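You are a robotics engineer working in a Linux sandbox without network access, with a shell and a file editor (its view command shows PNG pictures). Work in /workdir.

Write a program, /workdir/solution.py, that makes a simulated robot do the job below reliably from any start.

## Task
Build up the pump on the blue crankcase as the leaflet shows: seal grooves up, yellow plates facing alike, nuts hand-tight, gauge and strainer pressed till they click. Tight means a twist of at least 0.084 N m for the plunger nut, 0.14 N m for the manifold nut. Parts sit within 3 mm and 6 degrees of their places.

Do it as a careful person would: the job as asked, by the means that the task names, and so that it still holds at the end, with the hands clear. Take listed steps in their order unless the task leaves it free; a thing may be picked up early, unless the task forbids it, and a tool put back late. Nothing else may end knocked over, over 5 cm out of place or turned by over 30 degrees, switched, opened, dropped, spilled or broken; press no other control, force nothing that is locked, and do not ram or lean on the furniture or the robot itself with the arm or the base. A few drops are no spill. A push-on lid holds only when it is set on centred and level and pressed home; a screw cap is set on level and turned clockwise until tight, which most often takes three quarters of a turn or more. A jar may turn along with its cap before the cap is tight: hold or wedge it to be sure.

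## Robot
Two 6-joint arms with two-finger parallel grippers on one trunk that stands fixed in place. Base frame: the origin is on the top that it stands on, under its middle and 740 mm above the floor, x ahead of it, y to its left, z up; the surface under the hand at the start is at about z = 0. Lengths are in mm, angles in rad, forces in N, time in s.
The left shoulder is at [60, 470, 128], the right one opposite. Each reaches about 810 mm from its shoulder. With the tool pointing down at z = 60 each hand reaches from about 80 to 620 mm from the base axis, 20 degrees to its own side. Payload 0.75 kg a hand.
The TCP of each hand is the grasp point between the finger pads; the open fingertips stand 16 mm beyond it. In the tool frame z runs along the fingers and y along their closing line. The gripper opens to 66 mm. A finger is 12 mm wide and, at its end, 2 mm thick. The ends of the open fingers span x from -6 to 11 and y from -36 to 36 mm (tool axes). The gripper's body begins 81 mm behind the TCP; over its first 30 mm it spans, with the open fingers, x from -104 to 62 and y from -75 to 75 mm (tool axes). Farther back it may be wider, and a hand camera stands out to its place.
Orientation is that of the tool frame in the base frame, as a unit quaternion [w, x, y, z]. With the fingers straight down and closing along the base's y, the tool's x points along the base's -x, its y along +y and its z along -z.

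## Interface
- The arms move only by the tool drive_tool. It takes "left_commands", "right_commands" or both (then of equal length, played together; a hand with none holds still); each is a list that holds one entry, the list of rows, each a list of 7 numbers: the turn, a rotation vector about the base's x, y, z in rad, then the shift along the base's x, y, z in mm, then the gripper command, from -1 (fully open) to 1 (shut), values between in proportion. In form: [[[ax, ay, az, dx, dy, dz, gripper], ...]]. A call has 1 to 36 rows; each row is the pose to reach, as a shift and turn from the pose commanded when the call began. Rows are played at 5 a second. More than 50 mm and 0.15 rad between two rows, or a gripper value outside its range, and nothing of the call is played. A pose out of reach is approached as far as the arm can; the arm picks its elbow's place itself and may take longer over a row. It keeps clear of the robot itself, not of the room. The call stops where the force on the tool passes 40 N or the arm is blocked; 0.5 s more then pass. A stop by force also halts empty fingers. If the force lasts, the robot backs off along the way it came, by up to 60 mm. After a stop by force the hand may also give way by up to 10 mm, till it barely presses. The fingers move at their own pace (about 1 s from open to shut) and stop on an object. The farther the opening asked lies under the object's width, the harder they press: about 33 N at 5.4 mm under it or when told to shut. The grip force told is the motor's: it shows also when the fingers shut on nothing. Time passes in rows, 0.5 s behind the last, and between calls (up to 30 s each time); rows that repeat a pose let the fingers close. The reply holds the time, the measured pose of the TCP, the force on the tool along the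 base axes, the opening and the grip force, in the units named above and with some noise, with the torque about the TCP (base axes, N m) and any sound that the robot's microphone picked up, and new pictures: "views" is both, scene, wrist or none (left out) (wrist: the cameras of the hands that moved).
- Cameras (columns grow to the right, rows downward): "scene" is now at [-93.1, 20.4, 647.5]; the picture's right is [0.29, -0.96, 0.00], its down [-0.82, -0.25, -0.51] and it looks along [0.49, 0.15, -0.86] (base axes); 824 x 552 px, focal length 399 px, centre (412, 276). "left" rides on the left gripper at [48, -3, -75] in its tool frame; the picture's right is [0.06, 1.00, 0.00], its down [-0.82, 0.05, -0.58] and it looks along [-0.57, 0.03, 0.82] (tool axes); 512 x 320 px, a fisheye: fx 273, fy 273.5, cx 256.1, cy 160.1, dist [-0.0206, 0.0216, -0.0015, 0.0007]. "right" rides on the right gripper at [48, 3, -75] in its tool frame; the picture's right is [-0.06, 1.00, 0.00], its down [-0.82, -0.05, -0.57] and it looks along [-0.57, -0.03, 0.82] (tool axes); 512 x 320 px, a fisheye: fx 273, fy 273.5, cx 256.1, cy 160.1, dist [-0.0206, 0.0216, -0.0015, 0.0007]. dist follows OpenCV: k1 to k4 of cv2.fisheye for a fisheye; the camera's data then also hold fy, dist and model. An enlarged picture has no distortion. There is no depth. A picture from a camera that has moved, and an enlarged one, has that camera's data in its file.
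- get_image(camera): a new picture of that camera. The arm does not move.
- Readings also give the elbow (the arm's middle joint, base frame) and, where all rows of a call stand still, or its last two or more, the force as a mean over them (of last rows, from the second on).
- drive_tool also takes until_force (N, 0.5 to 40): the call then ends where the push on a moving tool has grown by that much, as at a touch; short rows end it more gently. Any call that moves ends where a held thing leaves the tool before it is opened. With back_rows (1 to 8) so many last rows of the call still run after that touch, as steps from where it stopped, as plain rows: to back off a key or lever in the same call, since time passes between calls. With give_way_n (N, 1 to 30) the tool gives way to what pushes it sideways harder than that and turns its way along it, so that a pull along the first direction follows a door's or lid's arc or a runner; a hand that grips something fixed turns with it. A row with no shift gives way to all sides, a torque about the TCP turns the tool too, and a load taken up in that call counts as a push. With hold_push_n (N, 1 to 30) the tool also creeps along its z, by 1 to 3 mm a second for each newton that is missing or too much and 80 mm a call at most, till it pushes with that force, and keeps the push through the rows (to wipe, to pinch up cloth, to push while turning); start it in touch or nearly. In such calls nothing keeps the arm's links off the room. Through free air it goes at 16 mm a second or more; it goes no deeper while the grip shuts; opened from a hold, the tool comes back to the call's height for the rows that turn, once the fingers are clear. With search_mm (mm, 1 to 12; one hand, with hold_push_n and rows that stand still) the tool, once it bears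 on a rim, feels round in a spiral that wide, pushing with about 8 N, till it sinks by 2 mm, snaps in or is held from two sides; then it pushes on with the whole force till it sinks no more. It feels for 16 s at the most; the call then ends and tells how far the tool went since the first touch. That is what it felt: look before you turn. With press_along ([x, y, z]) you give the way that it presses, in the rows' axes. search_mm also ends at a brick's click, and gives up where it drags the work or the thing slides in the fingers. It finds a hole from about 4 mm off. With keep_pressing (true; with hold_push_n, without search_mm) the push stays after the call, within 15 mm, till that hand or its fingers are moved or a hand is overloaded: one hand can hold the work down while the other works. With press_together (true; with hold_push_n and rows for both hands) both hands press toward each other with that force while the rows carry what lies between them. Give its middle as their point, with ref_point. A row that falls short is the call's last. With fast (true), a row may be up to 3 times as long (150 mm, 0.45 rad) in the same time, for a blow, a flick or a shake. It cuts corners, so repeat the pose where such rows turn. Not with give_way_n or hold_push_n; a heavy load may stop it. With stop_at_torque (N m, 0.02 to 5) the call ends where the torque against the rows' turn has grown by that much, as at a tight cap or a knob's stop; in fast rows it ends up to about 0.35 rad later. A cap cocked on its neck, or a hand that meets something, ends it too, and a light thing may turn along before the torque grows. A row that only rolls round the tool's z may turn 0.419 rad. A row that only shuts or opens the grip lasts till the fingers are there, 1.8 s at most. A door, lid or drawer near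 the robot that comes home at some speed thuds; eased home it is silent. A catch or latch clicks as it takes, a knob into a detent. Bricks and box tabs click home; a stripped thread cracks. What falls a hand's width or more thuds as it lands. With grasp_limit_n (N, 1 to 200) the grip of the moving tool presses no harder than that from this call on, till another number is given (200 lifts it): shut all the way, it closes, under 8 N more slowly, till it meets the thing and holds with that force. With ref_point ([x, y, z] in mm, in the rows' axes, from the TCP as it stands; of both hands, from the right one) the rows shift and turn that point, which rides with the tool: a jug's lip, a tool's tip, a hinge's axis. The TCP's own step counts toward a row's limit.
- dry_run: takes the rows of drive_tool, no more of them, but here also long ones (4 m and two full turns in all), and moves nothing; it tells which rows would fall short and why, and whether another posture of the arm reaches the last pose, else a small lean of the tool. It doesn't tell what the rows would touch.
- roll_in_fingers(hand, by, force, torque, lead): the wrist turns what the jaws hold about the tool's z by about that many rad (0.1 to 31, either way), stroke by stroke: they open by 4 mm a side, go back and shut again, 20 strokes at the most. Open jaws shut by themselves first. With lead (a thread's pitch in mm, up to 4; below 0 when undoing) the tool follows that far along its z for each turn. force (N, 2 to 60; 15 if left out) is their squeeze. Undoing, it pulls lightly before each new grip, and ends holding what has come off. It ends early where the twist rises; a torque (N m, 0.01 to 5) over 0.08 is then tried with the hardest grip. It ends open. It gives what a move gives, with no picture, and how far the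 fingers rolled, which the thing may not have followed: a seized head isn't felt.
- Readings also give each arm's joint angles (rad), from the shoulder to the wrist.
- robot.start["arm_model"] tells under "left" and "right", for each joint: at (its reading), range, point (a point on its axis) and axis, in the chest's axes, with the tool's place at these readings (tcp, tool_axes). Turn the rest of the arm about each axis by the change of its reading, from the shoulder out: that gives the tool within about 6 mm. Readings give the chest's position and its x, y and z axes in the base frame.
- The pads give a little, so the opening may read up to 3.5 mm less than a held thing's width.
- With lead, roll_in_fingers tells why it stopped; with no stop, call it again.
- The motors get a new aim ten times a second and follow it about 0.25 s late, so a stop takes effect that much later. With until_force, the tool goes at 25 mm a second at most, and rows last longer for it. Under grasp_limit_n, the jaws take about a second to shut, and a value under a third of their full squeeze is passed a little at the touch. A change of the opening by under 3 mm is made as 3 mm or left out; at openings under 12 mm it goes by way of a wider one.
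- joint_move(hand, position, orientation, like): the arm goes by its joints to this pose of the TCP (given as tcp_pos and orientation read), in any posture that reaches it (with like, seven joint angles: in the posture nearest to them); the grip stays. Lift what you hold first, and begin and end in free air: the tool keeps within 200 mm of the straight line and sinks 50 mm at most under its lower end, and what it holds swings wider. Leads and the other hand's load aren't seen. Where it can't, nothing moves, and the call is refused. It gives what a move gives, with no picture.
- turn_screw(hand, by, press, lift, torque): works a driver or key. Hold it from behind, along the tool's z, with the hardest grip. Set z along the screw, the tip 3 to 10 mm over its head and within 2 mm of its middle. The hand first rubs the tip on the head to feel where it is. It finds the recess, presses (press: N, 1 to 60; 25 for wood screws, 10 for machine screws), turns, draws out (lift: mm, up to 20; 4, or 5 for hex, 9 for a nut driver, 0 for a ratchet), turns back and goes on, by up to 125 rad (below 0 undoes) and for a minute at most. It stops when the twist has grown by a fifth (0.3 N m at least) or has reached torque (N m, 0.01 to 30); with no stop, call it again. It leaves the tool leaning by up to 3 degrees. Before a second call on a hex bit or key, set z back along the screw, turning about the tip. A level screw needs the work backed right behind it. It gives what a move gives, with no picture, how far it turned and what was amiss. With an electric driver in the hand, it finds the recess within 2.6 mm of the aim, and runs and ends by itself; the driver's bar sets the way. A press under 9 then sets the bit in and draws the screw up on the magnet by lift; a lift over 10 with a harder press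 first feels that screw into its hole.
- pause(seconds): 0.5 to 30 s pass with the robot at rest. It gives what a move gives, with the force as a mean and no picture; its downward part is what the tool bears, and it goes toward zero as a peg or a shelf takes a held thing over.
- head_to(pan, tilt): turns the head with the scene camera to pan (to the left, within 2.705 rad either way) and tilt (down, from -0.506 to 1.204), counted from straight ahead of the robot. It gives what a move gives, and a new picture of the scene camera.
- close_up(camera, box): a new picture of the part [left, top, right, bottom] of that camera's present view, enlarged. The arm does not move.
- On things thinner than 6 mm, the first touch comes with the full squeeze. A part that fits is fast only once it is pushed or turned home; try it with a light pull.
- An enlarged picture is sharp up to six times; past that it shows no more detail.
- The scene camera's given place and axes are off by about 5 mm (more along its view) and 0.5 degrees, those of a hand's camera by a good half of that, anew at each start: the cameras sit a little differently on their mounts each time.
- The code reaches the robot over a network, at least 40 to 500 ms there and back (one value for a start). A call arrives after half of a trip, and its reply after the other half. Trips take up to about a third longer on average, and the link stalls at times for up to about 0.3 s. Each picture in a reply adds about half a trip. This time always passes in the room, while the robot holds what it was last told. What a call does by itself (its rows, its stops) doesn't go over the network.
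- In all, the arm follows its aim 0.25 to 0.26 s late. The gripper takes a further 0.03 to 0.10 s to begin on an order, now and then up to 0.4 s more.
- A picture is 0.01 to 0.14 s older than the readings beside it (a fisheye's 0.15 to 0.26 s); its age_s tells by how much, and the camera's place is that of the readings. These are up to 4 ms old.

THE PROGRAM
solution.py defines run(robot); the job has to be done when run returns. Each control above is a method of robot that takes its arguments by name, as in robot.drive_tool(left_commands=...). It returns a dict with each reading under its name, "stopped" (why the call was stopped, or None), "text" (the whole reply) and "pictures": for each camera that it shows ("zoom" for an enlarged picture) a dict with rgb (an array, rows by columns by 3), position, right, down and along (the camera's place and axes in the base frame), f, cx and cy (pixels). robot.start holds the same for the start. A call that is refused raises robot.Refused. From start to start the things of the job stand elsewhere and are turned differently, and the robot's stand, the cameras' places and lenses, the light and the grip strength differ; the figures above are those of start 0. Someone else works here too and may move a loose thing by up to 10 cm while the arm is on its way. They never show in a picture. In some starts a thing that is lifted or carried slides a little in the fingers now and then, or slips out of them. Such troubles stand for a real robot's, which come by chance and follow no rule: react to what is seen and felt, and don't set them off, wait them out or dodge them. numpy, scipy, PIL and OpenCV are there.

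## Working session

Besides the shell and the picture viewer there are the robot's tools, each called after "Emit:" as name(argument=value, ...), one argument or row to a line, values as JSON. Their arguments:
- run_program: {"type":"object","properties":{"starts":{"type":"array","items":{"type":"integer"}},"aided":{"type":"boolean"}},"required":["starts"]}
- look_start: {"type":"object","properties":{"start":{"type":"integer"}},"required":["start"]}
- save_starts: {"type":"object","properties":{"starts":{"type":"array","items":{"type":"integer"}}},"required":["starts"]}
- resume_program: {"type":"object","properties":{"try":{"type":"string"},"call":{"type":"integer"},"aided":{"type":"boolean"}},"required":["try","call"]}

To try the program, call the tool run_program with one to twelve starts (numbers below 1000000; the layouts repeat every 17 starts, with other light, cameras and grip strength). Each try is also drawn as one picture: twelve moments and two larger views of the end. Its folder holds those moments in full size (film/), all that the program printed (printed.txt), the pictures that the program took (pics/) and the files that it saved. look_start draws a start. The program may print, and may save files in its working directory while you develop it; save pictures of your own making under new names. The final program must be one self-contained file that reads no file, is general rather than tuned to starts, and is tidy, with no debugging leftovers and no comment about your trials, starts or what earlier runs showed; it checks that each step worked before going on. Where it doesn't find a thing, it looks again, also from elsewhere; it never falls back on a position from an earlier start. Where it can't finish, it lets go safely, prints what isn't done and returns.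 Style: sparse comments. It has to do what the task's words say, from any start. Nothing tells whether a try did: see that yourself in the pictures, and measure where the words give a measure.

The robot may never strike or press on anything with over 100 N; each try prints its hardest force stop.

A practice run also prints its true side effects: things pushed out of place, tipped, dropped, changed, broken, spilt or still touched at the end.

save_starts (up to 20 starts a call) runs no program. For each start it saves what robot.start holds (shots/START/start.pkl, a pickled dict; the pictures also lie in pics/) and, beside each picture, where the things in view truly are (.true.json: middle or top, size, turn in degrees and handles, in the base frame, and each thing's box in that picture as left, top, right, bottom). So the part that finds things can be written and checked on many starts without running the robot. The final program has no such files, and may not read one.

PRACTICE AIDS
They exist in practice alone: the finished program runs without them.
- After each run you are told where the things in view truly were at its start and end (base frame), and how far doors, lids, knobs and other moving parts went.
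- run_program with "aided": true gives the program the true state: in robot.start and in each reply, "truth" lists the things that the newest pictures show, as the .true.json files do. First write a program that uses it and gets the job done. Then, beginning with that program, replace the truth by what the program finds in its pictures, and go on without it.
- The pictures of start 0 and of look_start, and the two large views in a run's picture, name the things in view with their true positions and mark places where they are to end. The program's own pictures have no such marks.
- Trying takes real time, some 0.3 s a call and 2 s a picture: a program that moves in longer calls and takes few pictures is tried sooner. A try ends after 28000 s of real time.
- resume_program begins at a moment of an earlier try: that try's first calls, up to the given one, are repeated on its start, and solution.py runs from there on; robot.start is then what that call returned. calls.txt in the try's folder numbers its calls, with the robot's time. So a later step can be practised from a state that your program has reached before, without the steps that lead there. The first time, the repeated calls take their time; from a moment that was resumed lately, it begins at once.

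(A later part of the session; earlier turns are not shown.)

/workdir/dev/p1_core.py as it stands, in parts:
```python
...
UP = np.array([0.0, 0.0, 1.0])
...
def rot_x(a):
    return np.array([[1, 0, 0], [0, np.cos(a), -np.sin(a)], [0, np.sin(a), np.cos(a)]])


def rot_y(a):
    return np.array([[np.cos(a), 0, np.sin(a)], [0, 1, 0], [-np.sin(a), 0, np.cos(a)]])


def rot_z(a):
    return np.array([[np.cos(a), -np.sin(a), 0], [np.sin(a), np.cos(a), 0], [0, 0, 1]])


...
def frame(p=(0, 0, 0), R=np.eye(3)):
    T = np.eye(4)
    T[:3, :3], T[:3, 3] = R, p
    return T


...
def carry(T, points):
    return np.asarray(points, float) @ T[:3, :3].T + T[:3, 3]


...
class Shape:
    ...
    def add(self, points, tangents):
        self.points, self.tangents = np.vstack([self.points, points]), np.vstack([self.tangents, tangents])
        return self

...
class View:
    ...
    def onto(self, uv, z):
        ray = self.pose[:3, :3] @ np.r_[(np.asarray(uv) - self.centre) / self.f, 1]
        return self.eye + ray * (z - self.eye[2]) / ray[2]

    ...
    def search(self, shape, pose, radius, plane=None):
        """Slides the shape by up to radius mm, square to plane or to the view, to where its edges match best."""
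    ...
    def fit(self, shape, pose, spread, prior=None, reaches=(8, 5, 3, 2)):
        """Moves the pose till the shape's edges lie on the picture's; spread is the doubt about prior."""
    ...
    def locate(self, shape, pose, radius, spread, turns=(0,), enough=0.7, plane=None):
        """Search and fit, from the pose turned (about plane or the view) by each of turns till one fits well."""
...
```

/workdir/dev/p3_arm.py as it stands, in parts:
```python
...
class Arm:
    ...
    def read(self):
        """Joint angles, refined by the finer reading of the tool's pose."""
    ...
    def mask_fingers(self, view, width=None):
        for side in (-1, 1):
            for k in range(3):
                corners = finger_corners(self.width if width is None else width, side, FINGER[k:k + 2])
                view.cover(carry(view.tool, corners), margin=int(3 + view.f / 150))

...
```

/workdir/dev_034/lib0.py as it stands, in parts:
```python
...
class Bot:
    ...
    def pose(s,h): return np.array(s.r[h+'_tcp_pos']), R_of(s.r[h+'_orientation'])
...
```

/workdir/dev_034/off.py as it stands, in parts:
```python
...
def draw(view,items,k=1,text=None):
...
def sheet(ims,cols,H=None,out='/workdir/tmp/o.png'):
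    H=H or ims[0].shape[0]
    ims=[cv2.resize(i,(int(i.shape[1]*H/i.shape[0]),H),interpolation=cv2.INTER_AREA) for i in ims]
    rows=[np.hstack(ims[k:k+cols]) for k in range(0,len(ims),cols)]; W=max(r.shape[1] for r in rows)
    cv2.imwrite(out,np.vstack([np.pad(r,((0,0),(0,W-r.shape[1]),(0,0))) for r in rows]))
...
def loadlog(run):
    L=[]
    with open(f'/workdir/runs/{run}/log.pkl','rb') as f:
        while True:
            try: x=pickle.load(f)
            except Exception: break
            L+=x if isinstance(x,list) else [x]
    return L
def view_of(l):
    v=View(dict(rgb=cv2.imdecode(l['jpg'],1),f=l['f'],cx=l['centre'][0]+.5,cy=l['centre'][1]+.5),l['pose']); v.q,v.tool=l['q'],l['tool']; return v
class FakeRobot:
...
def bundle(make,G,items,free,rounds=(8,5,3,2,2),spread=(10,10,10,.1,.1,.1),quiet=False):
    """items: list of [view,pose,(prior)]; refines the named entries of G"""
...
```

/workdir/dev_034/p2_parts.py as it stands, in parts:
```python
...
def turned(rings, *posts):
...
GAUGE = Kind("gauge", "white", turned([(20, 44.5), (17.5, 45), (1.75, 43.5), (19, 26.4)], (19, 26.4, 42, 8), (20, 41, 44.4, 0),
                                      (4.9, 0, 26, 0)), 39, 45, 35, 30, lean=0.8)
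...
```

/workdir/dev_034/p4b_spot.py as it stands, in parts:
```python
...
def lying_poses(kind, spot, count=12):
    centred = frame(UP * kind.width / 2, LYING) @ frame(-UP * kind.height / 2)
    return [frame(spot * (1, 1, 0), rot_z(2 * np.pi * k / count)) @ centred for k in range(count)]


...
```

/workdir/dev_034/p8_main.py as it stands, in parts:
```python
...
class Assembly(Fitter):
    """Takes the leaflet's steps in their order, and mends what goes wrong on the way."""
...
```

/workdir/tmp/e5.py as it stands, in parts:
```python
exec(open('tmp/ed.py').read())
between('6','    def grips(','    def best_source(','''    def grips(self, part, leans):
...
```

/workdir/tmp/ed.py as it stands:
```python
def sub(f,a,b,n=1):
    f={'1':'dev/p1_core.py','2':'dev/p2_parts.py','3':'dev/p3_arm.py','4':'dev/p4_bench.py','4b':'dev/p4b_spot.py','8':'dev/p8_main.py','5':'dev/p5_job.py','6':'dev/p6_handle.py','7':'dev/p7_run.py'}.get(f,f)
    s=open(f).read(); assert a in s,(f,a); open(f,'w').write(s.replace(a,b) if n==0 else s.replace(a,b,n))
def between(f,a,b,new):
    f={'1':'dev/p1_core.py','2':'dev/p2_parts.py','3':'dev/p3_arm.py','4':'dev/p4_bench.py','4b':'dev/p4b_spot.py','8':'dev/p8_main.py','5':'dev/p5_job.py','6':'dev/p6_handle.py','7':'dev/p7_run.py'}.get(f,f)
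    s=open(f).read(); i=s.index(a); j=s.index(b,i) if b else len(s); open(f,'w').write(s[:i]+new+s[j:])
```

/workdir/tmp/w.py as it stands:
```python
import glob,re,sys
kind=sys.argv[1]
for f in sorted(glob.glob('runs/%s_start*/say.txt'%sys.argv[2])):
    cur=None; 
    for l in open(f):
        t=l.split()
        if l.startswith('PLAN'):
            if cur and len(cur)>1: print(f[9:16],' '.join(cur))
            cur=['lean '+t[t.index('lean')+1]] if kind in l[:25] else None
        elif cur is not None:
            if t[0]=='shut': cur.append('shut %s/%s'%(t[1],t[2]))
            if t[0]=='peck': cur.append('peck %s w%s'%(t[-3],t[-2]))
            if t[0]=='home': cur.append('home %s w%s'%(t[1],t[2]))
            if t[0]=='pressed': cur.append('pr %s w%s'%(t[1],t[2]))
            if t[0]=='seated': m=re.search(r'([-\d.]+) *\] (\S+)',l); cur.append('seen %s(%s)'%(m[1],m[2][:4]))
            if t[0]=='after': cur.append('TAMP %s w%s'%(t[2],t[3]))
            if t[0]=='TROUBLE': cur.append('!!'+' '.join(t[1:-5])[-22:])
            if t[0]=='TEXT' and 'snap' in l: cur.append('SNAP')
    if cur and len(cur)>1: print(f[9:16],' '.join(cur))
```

View /workdir/tmp/o.png

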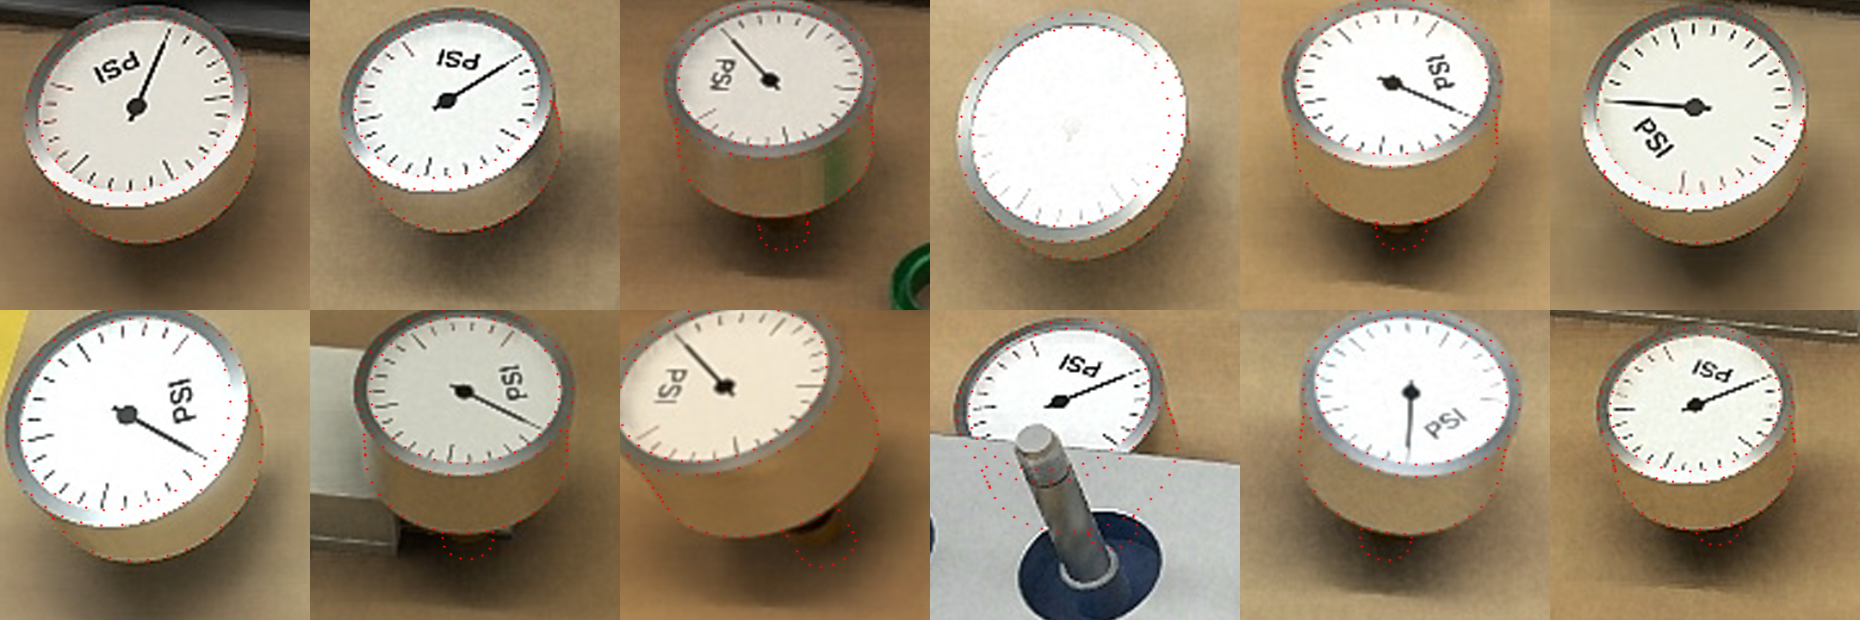

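```bash
cd /workdir; cat > tmp/a.py <<'E'
exec(open('/workdir/dev/off.py').read())
LL={}
def get(s,i):
    if s not in LL: LL[s]=loadlog(s)
    l=LL[s][i]; v=view_of(l); job.arms[0].mask_fingers(v,l['width']); return v,l
job=Assembly(FakeRobot(2))
R=20.5
def gauge(G): return turned([(R, G['zt']), (G['ri'], 41.3), (1.8, G['zh']), (G['rc'], G['zb']),(G['rb'],G['z0']),(R,G['zr']),(G['rs'],G['o1']),(G['rs'],G['o2']),(G['rs'],G['c']),(G['rt'],G['t'])], (G['rc'], G['zb'], 37, 8), (R, G['zr'], 40.6, 0),(G['rb'],G['z0'],30,0),(7,12.5,22,0),(G['rs'], G['c'], 12, 6))
G=dict(zt=40.8,ri=18.,zh=39.8,rc=19.5,zb=22.2,rb=18.1,z0=20.6,zr=37.2,rs=5.,o1=6.,o2=8.,c=.8,rt=4.2,t=0.)
GAUGE.height=41.3; GAUGE.width=41; GAUGE.end_for_end=frame(41.3*UP,rot_x(np.pi))
def hyps(kind,mid,z=0):
    up=frame(mid*(1,1,0)+z*UP); 
    tilted=[frame(mid*(1,1,0),rot_z(a))@frame((-15,0,4),rot_y(np.pi/2-.6)) for a in np.arange(24)*np.pi/12]
    return [up,up@kind.end_for_end]+lying_poses(kind,mid,24)+tilted
items=[]; ims=[]
sh=gauge(G)
for s,i in [(42,179),(42,208),(42,237),(37,140),(37,169),(37,170),(37,171),(37,185),(37,186),(35,135),(35,160),(35,187),(35,188),(35,189),(35,193),(35,196)]:
    v,l=get('035_start%d'%s,i); mid=v.onto(v.centre,20)
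    fs=[v.fit(sh,v.search(sh,p,45,UP),np.r_[3-np.abs(p[2,:3]),.003+.2*np.abs(p[2,:3])],reaches=(14,10,6,4,3,2)) for p in hyps(GAUGE,mid)]
    fs=sorted(fs,key=lambda f:-f.count*f.share)[:6]
    f=max([v.fit(sh,f.pose,(3,3,3,.15,.15,.01),reaches=(14,10,6,4,3,2)) for f in fs],key=lambda f:f.count*f.share)
    print(s,i,round(f.share,2),round(f.count),'axis z %.3f'%f.pose[2,2],'mid',carry(f.pose,35*UP),'tip',f.pose[2,3])
    items.append([v,f.pose])
n=len(items)
for s in (17,18,20,21,24,25,26,27):
    L=LL['034_start%d'%s]=loadlog('034_start%d'%s)
    for i,l in enumerate(L):
        if l.get('kind')=='gauge' and l['tag']=='see':
            v,l=get('034_start%d'%s,i); items.append([v,v.locate(sh,l['fit'],10,(3,3,5,.01,.01,.01),plane=UP).pose])
    LL.clear()
G=bundle(gauge,G,items,list(G),rounds=(6,4,3,2,2,2),spread=(3,3,3,.1,.1,.01))
for v,p in items: print('axis z %.3f'%p[2,2],'rim z %.1f'%carry(p,39*UP)[2],'tip %.1f'%p[2,3], 'lowest %.1f'%carry(p,gauge(G).points)[:,2].min())
sheet([draw(v,[(gauge(G),p,(0,0,255))]) for v,p in items[:18]],6,310)
E
time python tmp/a.py; for k in strainer "manifold nut" housing; do python tmp/w.py "$k" 034 | tail -8; done
```

```text
42 179 0.2 36 axis z -0.025 mid [96.7  87.77 17.33] tip 18.202879908259252
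42 208 0.67 38 axis z 0.611 mid [179.06  -1.25  25.15] tip 3.7702773373524185
42 237 0.47 52 axis z -0.017 mid [245.02 106.35  20.26] tip 20.870628895026258
37 140 0.57 20 axis z 0.053 mid [426.31 196.93  22.  ] tip 20.13547579462816
37 169 0.51 58 axis z -0.055 mid [584.95 301.77  22.01] tip 23.928714977150896
37 170 0.46 26 axis z 0.067 mid [417.56  33.08  24.94] tip 22.587324897099435
37 171 0.16 16 axis z -0.067 mid [438.8  125.45  20.79] tip 23.140099049223565
37 185 0.33 28 axis z -1.000 mid [417.58 294.84   5.76] tip 40.749212323648514
37 186 0.27 44 axis z 0.484 mid [443.8  230.96  20.23] tip 3.282112354578889
35 135 0.31 36 axis z 0.606 mid [305.14 169.08  26.19] tip 4.979420475452083
35 160 0.64 27 axis z 0.502 mid [180.24 397.35  20.72] tip 3.164453010526318
35 187 0.66 115 axis z -1.000 mid [422.23  22.22   6.28] tip 41.2754000305665
35 188 0.52 12 axis z -0.058 mid [524.13 260.99  20.01] tip 22.053082634391238
35 189 0.2 9 axis z -0.002 mid [441.75 230.54  20.92] tip 20.98341089524944
35 193 0.6 106 axis z 0.002 mid [169.42  -9.88  19.93] tip 19.868663451703352
35 196 0.1 18 axis z 0.531 mid [136.53 -14.2   24.72] tip 6.135798154611609
share 0.599 {'zt': (40.71, 0.03), 'ri': (17.94, 0.01), 'zh': (39.8, 1.83), 'rc': (19.49, 0.03), 'zb': (22.23, 0.07), 'rb': (17.97, 0.05), 'z0': (20.79, 0.09), 'zr': (37.87, 0.1), 'rs': (4.92, 0.03), 'o1': (5.36, 0.14), 'o2': (7.29, 0.15), 'c': (0.45, 0.14), 'rt': (4.64, 0.09), 't': (0.42, 0.14)}
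axis z -0.023 rim z 14.9 tip 15.8 lowest -5.6
axis z 0.692 rim z 31.8 tip 4.8 lowest 1.6
axis z -0.019 rim z 22.8 tip 23.6 lowest 2.4
axis z 0.140 rim z 23.9 tip 18.5 lowest 2.4
axis z -0.074 rim z 23.1 tip 26.0 lowest 2.6
axis z 0.088 rim z 26.6 tip 23.2 lowest 5.8
axis z -0.117 rim z 18.9 tip 23.5 lowest -1.6
axis z -1.000 rim z 1.8 tip 40.8 lowest -0.7
axis z 0.482 rim z 20.8 tip 2.0 lowest -4.4
axis z 0.606 rim z 28.2 tip 4.6 lowest 1.0
axis z 0.537 rim z 24.4 tip 3.5 lowest -1.0
axis z -1.000 rim z 2.9 tip 41.9 lowest 0.5
axis z -0.094 rim z 19.4 tip 23.1 lowest -1.1
axis z -0.026 rim z 21.1 tip 22.1 lowest 0.7
axis z 0.002 rim z 20.2 tip 20.2 lowest -0.2
axis z 0.495 rim z 28.4 tip 9.1 lowest 3.2
axis z 1.000 rim z 39.1 tip 0.1 lowest 0.5
axis z 1.000 rim z 38.9 tip -0.1 lowest 0.3
axis z 1.000 rim z 39.0 tip 0.0 lowest 0.4
axis z 1.000 rim z 38.6 tip -0.4 lowest 0.0
axis z 1.000 rim z 38.9 tip -0.1 lowest 0.3
axis z 1.000 rim z 38.9 tip -0.1 lowest 0.3
axis z 1.000 rim z 39.2 tip 0.2 lowest 0.6
axis z 1.000 rim z 39.1 tip 0.1 lowest 0.5
axis z 1.000 rim z 39.8 tip 0.8 lowest 1.2
axis z 1.000 rim z 39.7 tip 0.7 lowest 1.1
axis z 1.000 rim z 40.0 tip 1.0 lowest 1.4
axis z 1.000 rim z 40.0 tip 1.0 lowest 1.4
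axis z 1.000 rim z 40.5 tip 1.5 lowest 1.9
axis z 1.000 rim z 40.4 tip 1.4 lowest 1.8
axis z 1.000 rim z 41.4 tip 2.4 lowest 2.9
axis z 1.000 rim z 41.4 tip 2.4 lowest 2.8
start22 lean -0.9 shut 20.2/26.6 peck -1.058 w20.2 SNAP home 0.319 w20.2 seen 1.38(0.51)
start23 lean -1.05 shut 20.4/32.7 peck -0.46 w20.4 home 0.836 w20.4 SNAP pr -0.209 w20.4 seen 0.71(0.59)
start24 lean -0.9 shut 20.2/27.2 peck -0.159 w20.2 home 2.359 w20.2 SNAP pr 1.483 w20.2 seen 1.75(0.57)
start25 lean -0.9 shut 20.5/32.3 peck 1.928 w20.5 peck 3.204 w20.5 peck -4.227 w20.5 home 0.755 w20.5 SNAP pr -0.091 w20.5 seen 0.18(0.64)
start26 lean -0.9 shut 20.6/29.3 peck -1.122 w20.6 home 1.501 w20.6 SNAP pr 0.107 w20.6 seen -0.8(0.60)
start27 lean -0.9 shut 20.5/32.7 peck 1.175 w20.5 home 0.913 w20.5 SNAP pr -0.232 w20.5 seen 0.26(0.58)
start31 lean -1.57 shut 20.5/32.8
start31 lean -1.05 shut 20.0/33.1 peck 0.586 w20.0 home -0.539 w20.0 SNAP pr -1.562 w20.0 seen -0.05(0.53)
start26 lean -0.4 shut 18.2/29.4
start26 lean 0 shut 18.2/29.8 peck 0.794 w18.2 seen 6.63(0.82) seen 4.07(0.85) seen 0.29(0.70)
start27 lean 0 shut 18.2/24.8 peck -0.779 w18.2 seen 7.27(0.77) seen 4.63(0.75) seen 1.96(0.71) seen 1.34(0.75)
start27 lean 0 shut 18.2/25.9
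start27 lean 0 shut 18.2/24.6 peck 0.744 w18.2 seen 5.88(0.78) seen 3.91(0.79) seen -0.25(0.72)
start31 lean 0 shut 18.2/24.9 peck 2.837 w18.2 peck -1.69 w18.2 seen 6.31(0.74) seen 3.94(0.76) seen 0.19(0.77)
start31 lean -0.2 shut 18.2/25.0
start31 lean 0 shut 18.2/25.5 peck 0.136 w18.2 seen 8.19(0.75) seen 5.08(0.73) seen 2.79(0.75) seen 1.78(0.67)
start26 lean 0 shut 26.9/17.0 peck -1.025 w26.9 home -0.568 w26.9 seen 0.32(0.91)
start26 lean 0 shut 26.9/19.1 peck -0.878 w26.9 home -1.293 w26.9 seen 1.41(0.91)
start27 lean 0 shut 26.6/19.7 peck -5.66 w26.6 home -0.05 w26.6 seen 0.41(0.91)
start27 lean 0 shut 26.9/17.9 peck -2.549 w26.9 home -0.512 w26.9 seen 0.11(0.91)
start27 lean 0.4 shut 26.9/17.6 peck -4.221 w26.9 home -0.154 w26.9 seen -0.21(0.92)
start31 lean 0.2 shut 26.5/19.6 peck 0.403 w26.5 home -0.725 w26.5 seen 0.35(0.87)
start31 lean 0.2 shut 26.5/19.3 peck -1.387 w26.5 home -0.615 w26.5 seen 0.24(0.89)
start31 lean 0.2 shut 27.0/17.8 peck -1.551 w27.0 home -0.131 w27.0 seen 0.1(0.87)
real	0m28.408s
user	0m28.132s
sys	0m0.472s
```

View /workdir/tmp/o.png

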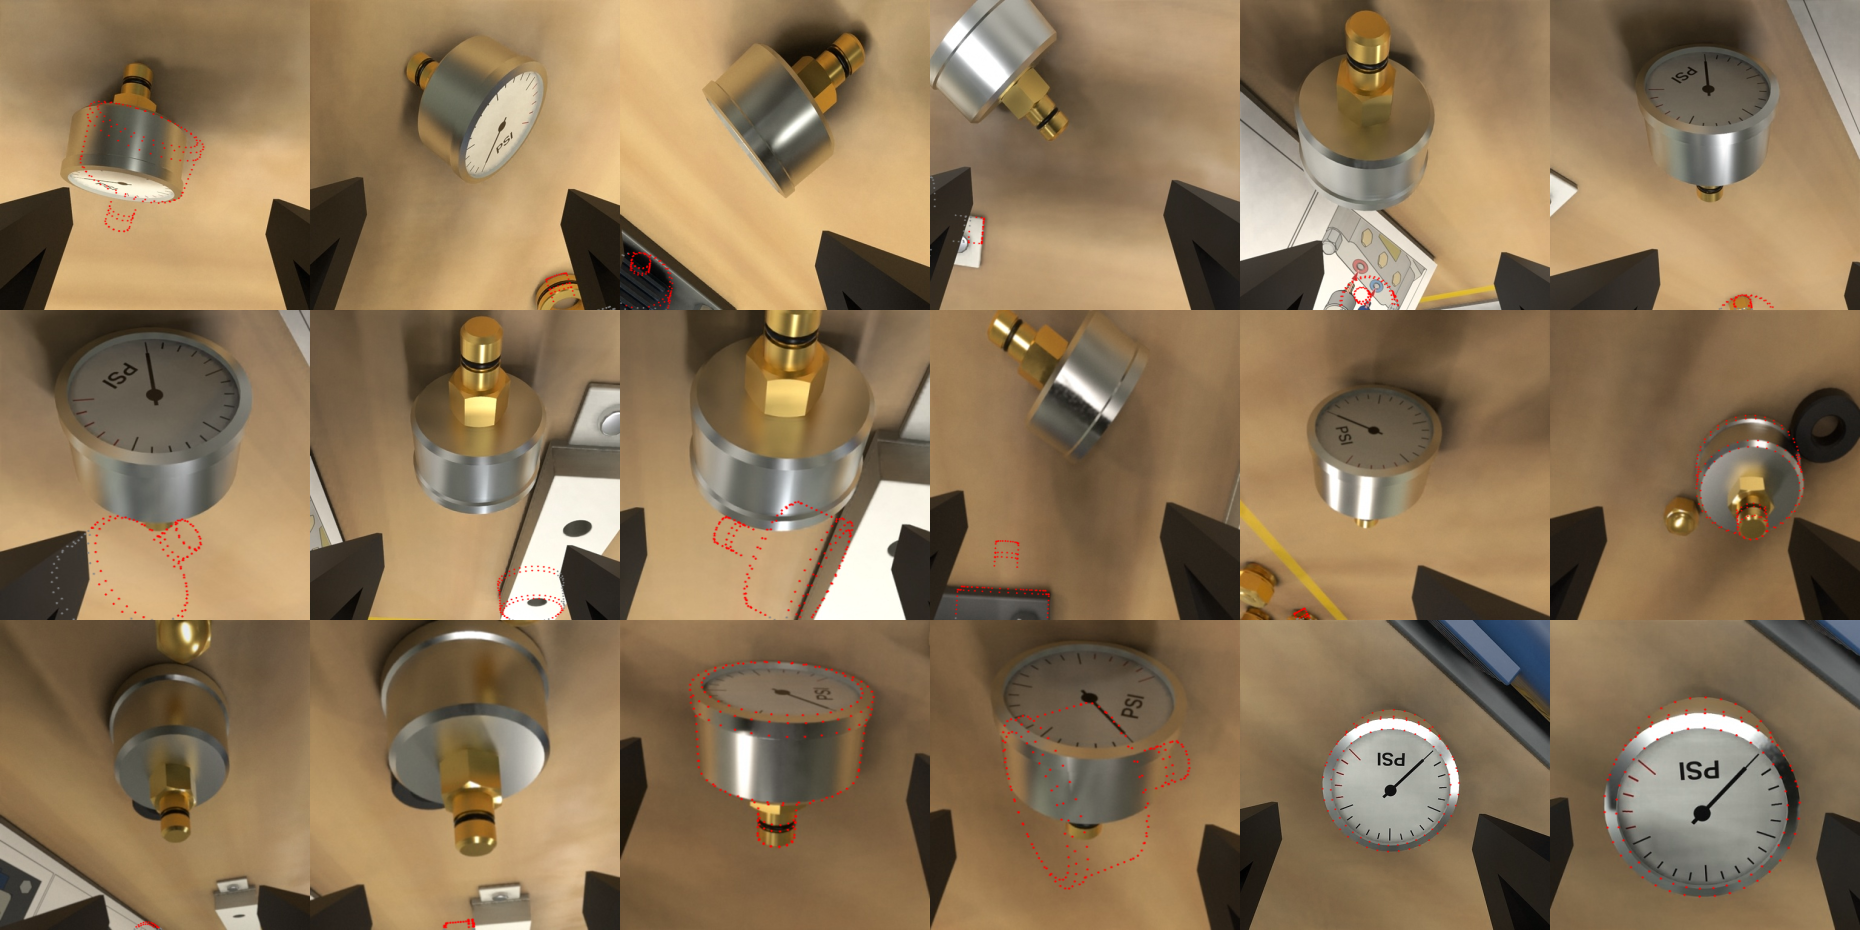

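```bash
cd /workdir; python - <<'E'
exec(open('tmp/ed.py').read())
sub('tmp/a.py',"mid=v.onto(v.centre,20)","mid=carry(l['fit'],22*UP)")
sub('tmp/a.py',"v.search(sh,p,45,UP)","v.search(sh,p,35,UP)")
E
time python tmp/a.py | head -34
```

```text
42 179 0.76 137 axis z 0.607 mid [104.01  82.33  25.4 ] tip 4.158773176284296
42 208 0.71 123 axis z 0.608 mid [104.44  82.25  25.49] tip 4.205471077158054
42 237 0.23 39 axis z 0.040 mid [96.45 81.24 16.09] tip 14.667995301827077
37 140 0.59 84 axis z 0.015 mid [491.18 167.46  19.33] tip 18.79440162928043
37 169 0.72 124 axis z 0.002 mid [490.   167.56  19.66] tip 19.590165186240494
37 170 0.68 106 axis z -0.002 mid [490.15 167.58  19.34] tip 19.412087202423166
37 171 0.75 102 axis z -0.003 mid [489.95 167.52  19.38] tip 19.49368780533246
37 185 0.44 60 axis z 0.012 mid [461.97 167.94  18.94] tip 18.51367822207167
37 186 0.35 46 axis z -0.016 mid [462.15 167.36  20.45] tip 21.00340156836646
35 135 0.26 45 axis z 0.617 mid [306.33 189.08  24.45] tip 2.862543128666755
35 160 0.66 93 axis z -0.006 mid [337.65 261.    20.31] tip 20.52271808403624
35 187 0.65 114 axis z -1.000 mid [422.23  22.2    6.29] tip 41.29018848205197
35 188 0.69 117 axis z -1.000 mid [420.92  21.22   3.89] tip 38.8849694945418
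35 189 0.73 119 axis z -1.000 mid [420.31  21.24   3.5 ] tip 38.49857856672057
35 193 0.61 107 axis z 0.002 mid [169.41  -9.88  19.93] tip 19.870518294347175
35 196 0.53 79 axis z 0.001 mid [151.82   0.96  19.58] tip 19.539042687359302
share 0.692 {'zt': (40.76, 0.02), 'ri': (17.95, 0.01), 'zh': (39.8, 1.83), 'rc': (19.48, 0.02), 'zb': (22.19, 0.03), 'rb': (17.98, 0.03), 'z0': (20.68, 0.04), 'zr': (37.26, 0.03), 'rs': (4.94, 0.02), 'o1': (6.06, 0.06), 'o2': (7.13, 0.06), 'c': (0.71, 0.06), 'rt': (3.95, 0.03), 't': (-0.32, 0.06)}
axis z 0.608 rim z 27.9 tip 4.2 lowest 0.8
axis z 0.609 rim z 28.0 tip 4.3 lowest 0.8
axis z 0.042 rim z 16.4 tip 14.7 lowest -4.1
axis z -0.001 rim z 19.7 tip 19.7 lowest -0.7
axis z -0.005 rim z 19.6 tip 19.8 lowest -0.8
axis z -0.002 rim z 19.5 tip 19.6 lowest -0.9
axis z -0.002 rim z 19.4 tip 19.5 lowest -1.0
axis z 0.016 rim z 19.1 tip 18.5 lowest -1.3
axis z 0.001 rim z 20.2 tip 20.1 lowest -0.3
axis z 0.612 rim z 18.4 tip -5.5 lowest -8.9
axis z -0.005 rim z 20.4 tip 20.6 lowest -0.0
axis z -1.000 rim z 2.8 tip 41.8 lowest 0.4
axis z -1.000 rim z -0.1 tip 38.9 lowest -2.6
axis z -1.000 rim z -0.5 tip 38.5 lowest -3.0
axis z 0.002 rim z 20.1 tip 20.0 lowest -0.3
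axis z 0.001 rim z 19.8 tip 19.7 lowest -0.6
axis z 1.000 rim z 39.0 tip 0.0 lowest -0.3
real	0m27.493s
user	0m27.249s
sys	0m0.432s
```

View /workdir/tmp/o.png

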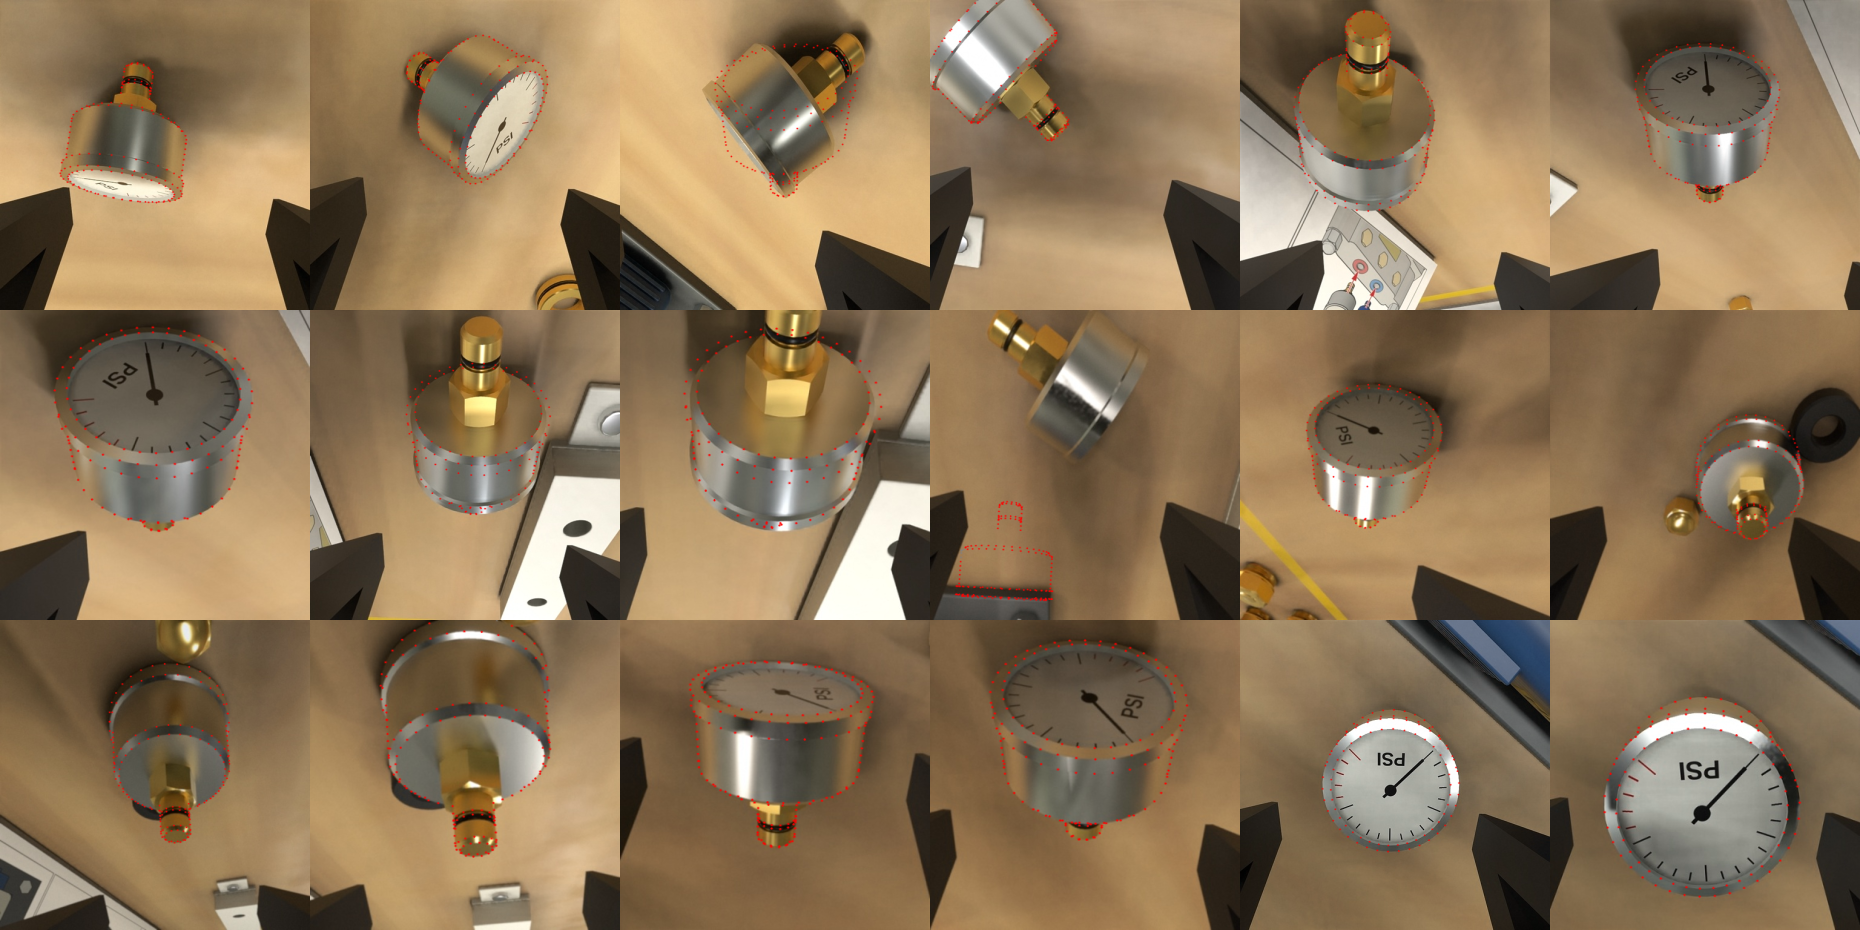

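```bash
cd /workdir; cp -r dev dev_035; grep -n "lying_poses\|end_for_end\|\.middle\|LYING\|table_spread" dev/p*.py | cut -c1-170; python - <<'E'
exec(open('/workdir/dev/off.py').read())
from collections import Counter
C=Counter()
for s in range(34,46):
    L=loadlog('035_start%d'%s); T=[l['truth'] for l in L if l.get('truth')]
    seen=set()
    for t in T:
        for x in t: seen.add((x['name'],round(x['tilt']/10)*10))
    for n,t in seen: C[(re.sub(r' ?\d+$','',n),t)]+=1
print(sorted(C.items())); print(T[-1][0])
E
```

```text
dev/p2_parts.py:57:        self.end_for_end = frame(height * UP, rot_x(np.pi))
dev/p2_parts.py:81:LYING = rot_y(np.pi / 2) @ rot_z(np.pi)
dev/p2_parts.py:105:            R = rot_z(np.arctan2(self.pose[1, 2], self.pose[0, 2])) @ LYING
dev/p2_parts.py:106:        return frame(self.middle, R) @ frame(-UP * self.kind.height / 2)
dev/p4b_spot.py:38:    scale = view.f / norm(part.middle - view.eye)
dev/p4b_spot.py:55:def lying_poses(kind, spot, count=12):
dev/p4b_spot.py:56:    centred = frame(UP * kind.width / 2, LYING) @ frame(-UP * kind.height / 2)
dev/p4b_spot.py:60:def table_spread(pose):
dev/p4b_spot.py:86:        guesses = [lying_poses(kind, spot) for spot in spots(view, mask, 0.7 * kind.width, 0.45 * kind.size, 0.15)]
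dev/p4b_spot.py:90:        fits = [view.fit(kind.shape, view.search(kind.shape, pose, 7, UP), table_spread(pose), reaches=(4, 3, 2))
dev/p4b_spot.py:94:            poses = [frame(T[:3, 3], rot_z(angle) @ T[:3, :3]) for T in (fit.pose, fit.pose @ kind.end_for_end) for angle in (-0.13, 0, 0.13)]
dev/p4b_spot.py:95:            fit = max([fit] + [view.fit(kind.shape, view.search(kind.shape, pose, 5, UP), table_spread(pose), reaches=(4, 3, 2))
dev/p5_job.py:147:    x, y, _ = carry(inv(other.pose), part.middle)
dev/p5_job.py:148:    return (abs(x) < 26 and abs(y) < 92) if other.kind is MANIFOLD else norm((part.middle - other.middle)[:2]) < 19
dev/p5_job.py:170:                    on_fixture = kind in self.dropped and self.fixtures.clearance(part.middle[None] * (1, 1, 0) + 5 * UP) < 0
dev/p5_job.py:189:        tall = [part.middle for part in self.parts if part.kind.height > 40]
dev/p5_job.py:227:        say("SURVEY", self.bench.pump[:3, 3], yaw_of(self.bench.pump), [(p.kind.name, *p.middle[:2].round().tolist(), round(p.merit, 2)) for p in self.p
dev/p5_job.py:240:        say("SEARCH", near, [(p.kind.name, *p.middle[:2].round().tolist(), p.posture, round(p.merit, 2)) for p in self.parts if p.kind is kind], "lackin
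dev/p6_handle.py:24:    return spun(frame(spot * (1, 1, 0)), SPINS) if posture else lying_poses(kind, spot, len(SPINS))
dev/p6_handle.py:169:                say("PLAN", kind.name, best.part.middle, "->", best.seat.y if best.seat else best.target[:3, 3], best.arm.name, "lean", best.lean, "m
dev/p6_handle.py:211:        view = arm.look(part.middle, radius + 0.7 * kind.size)
dev/p6_handle.py:217:            other = measure(view, Part(kind, fit.pose @ kind.end_for_end), radius)
[(('ceramic plunger', 0), 12), (('ceramic plunger', 90), 5), (('ceramic plunger', 100), 1), (('ceramic plunger', 180), 2), (('manifold nut', 0), 2), (('oil seal', 0), 12), (('oil seal', 10), 1), (('oil seal', 180), 2), (('plunger nut', 0), 12), (('plunger nut', 90), 1), (('plunger nut', 140), 1), (('pump manifold', 0), 12), (('pump manifold', 10), 3), (('seal housing', 0), 12), (('seal housing', 20), 2), (('seal housing', 30), 1), (('seal housing', 90), 1), (('seal housing', 180), 2), (('water seal', 0), 12), (('water seal', 10), 2), (('water seal', 20), 3), (('water seal', 30), 1), (('water seal', 70), 1), (('water seal', 90), 4), (('water seal', 180), 4)]
{'name': 'oil seal', 'centre': [275.0, 108.0, 77.0], 'size': [24.0, 24.0, 9.0], 'yaw': 9.0, 'tilt': 0, 'foot_top_z': [73.0, 82.0]}
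```

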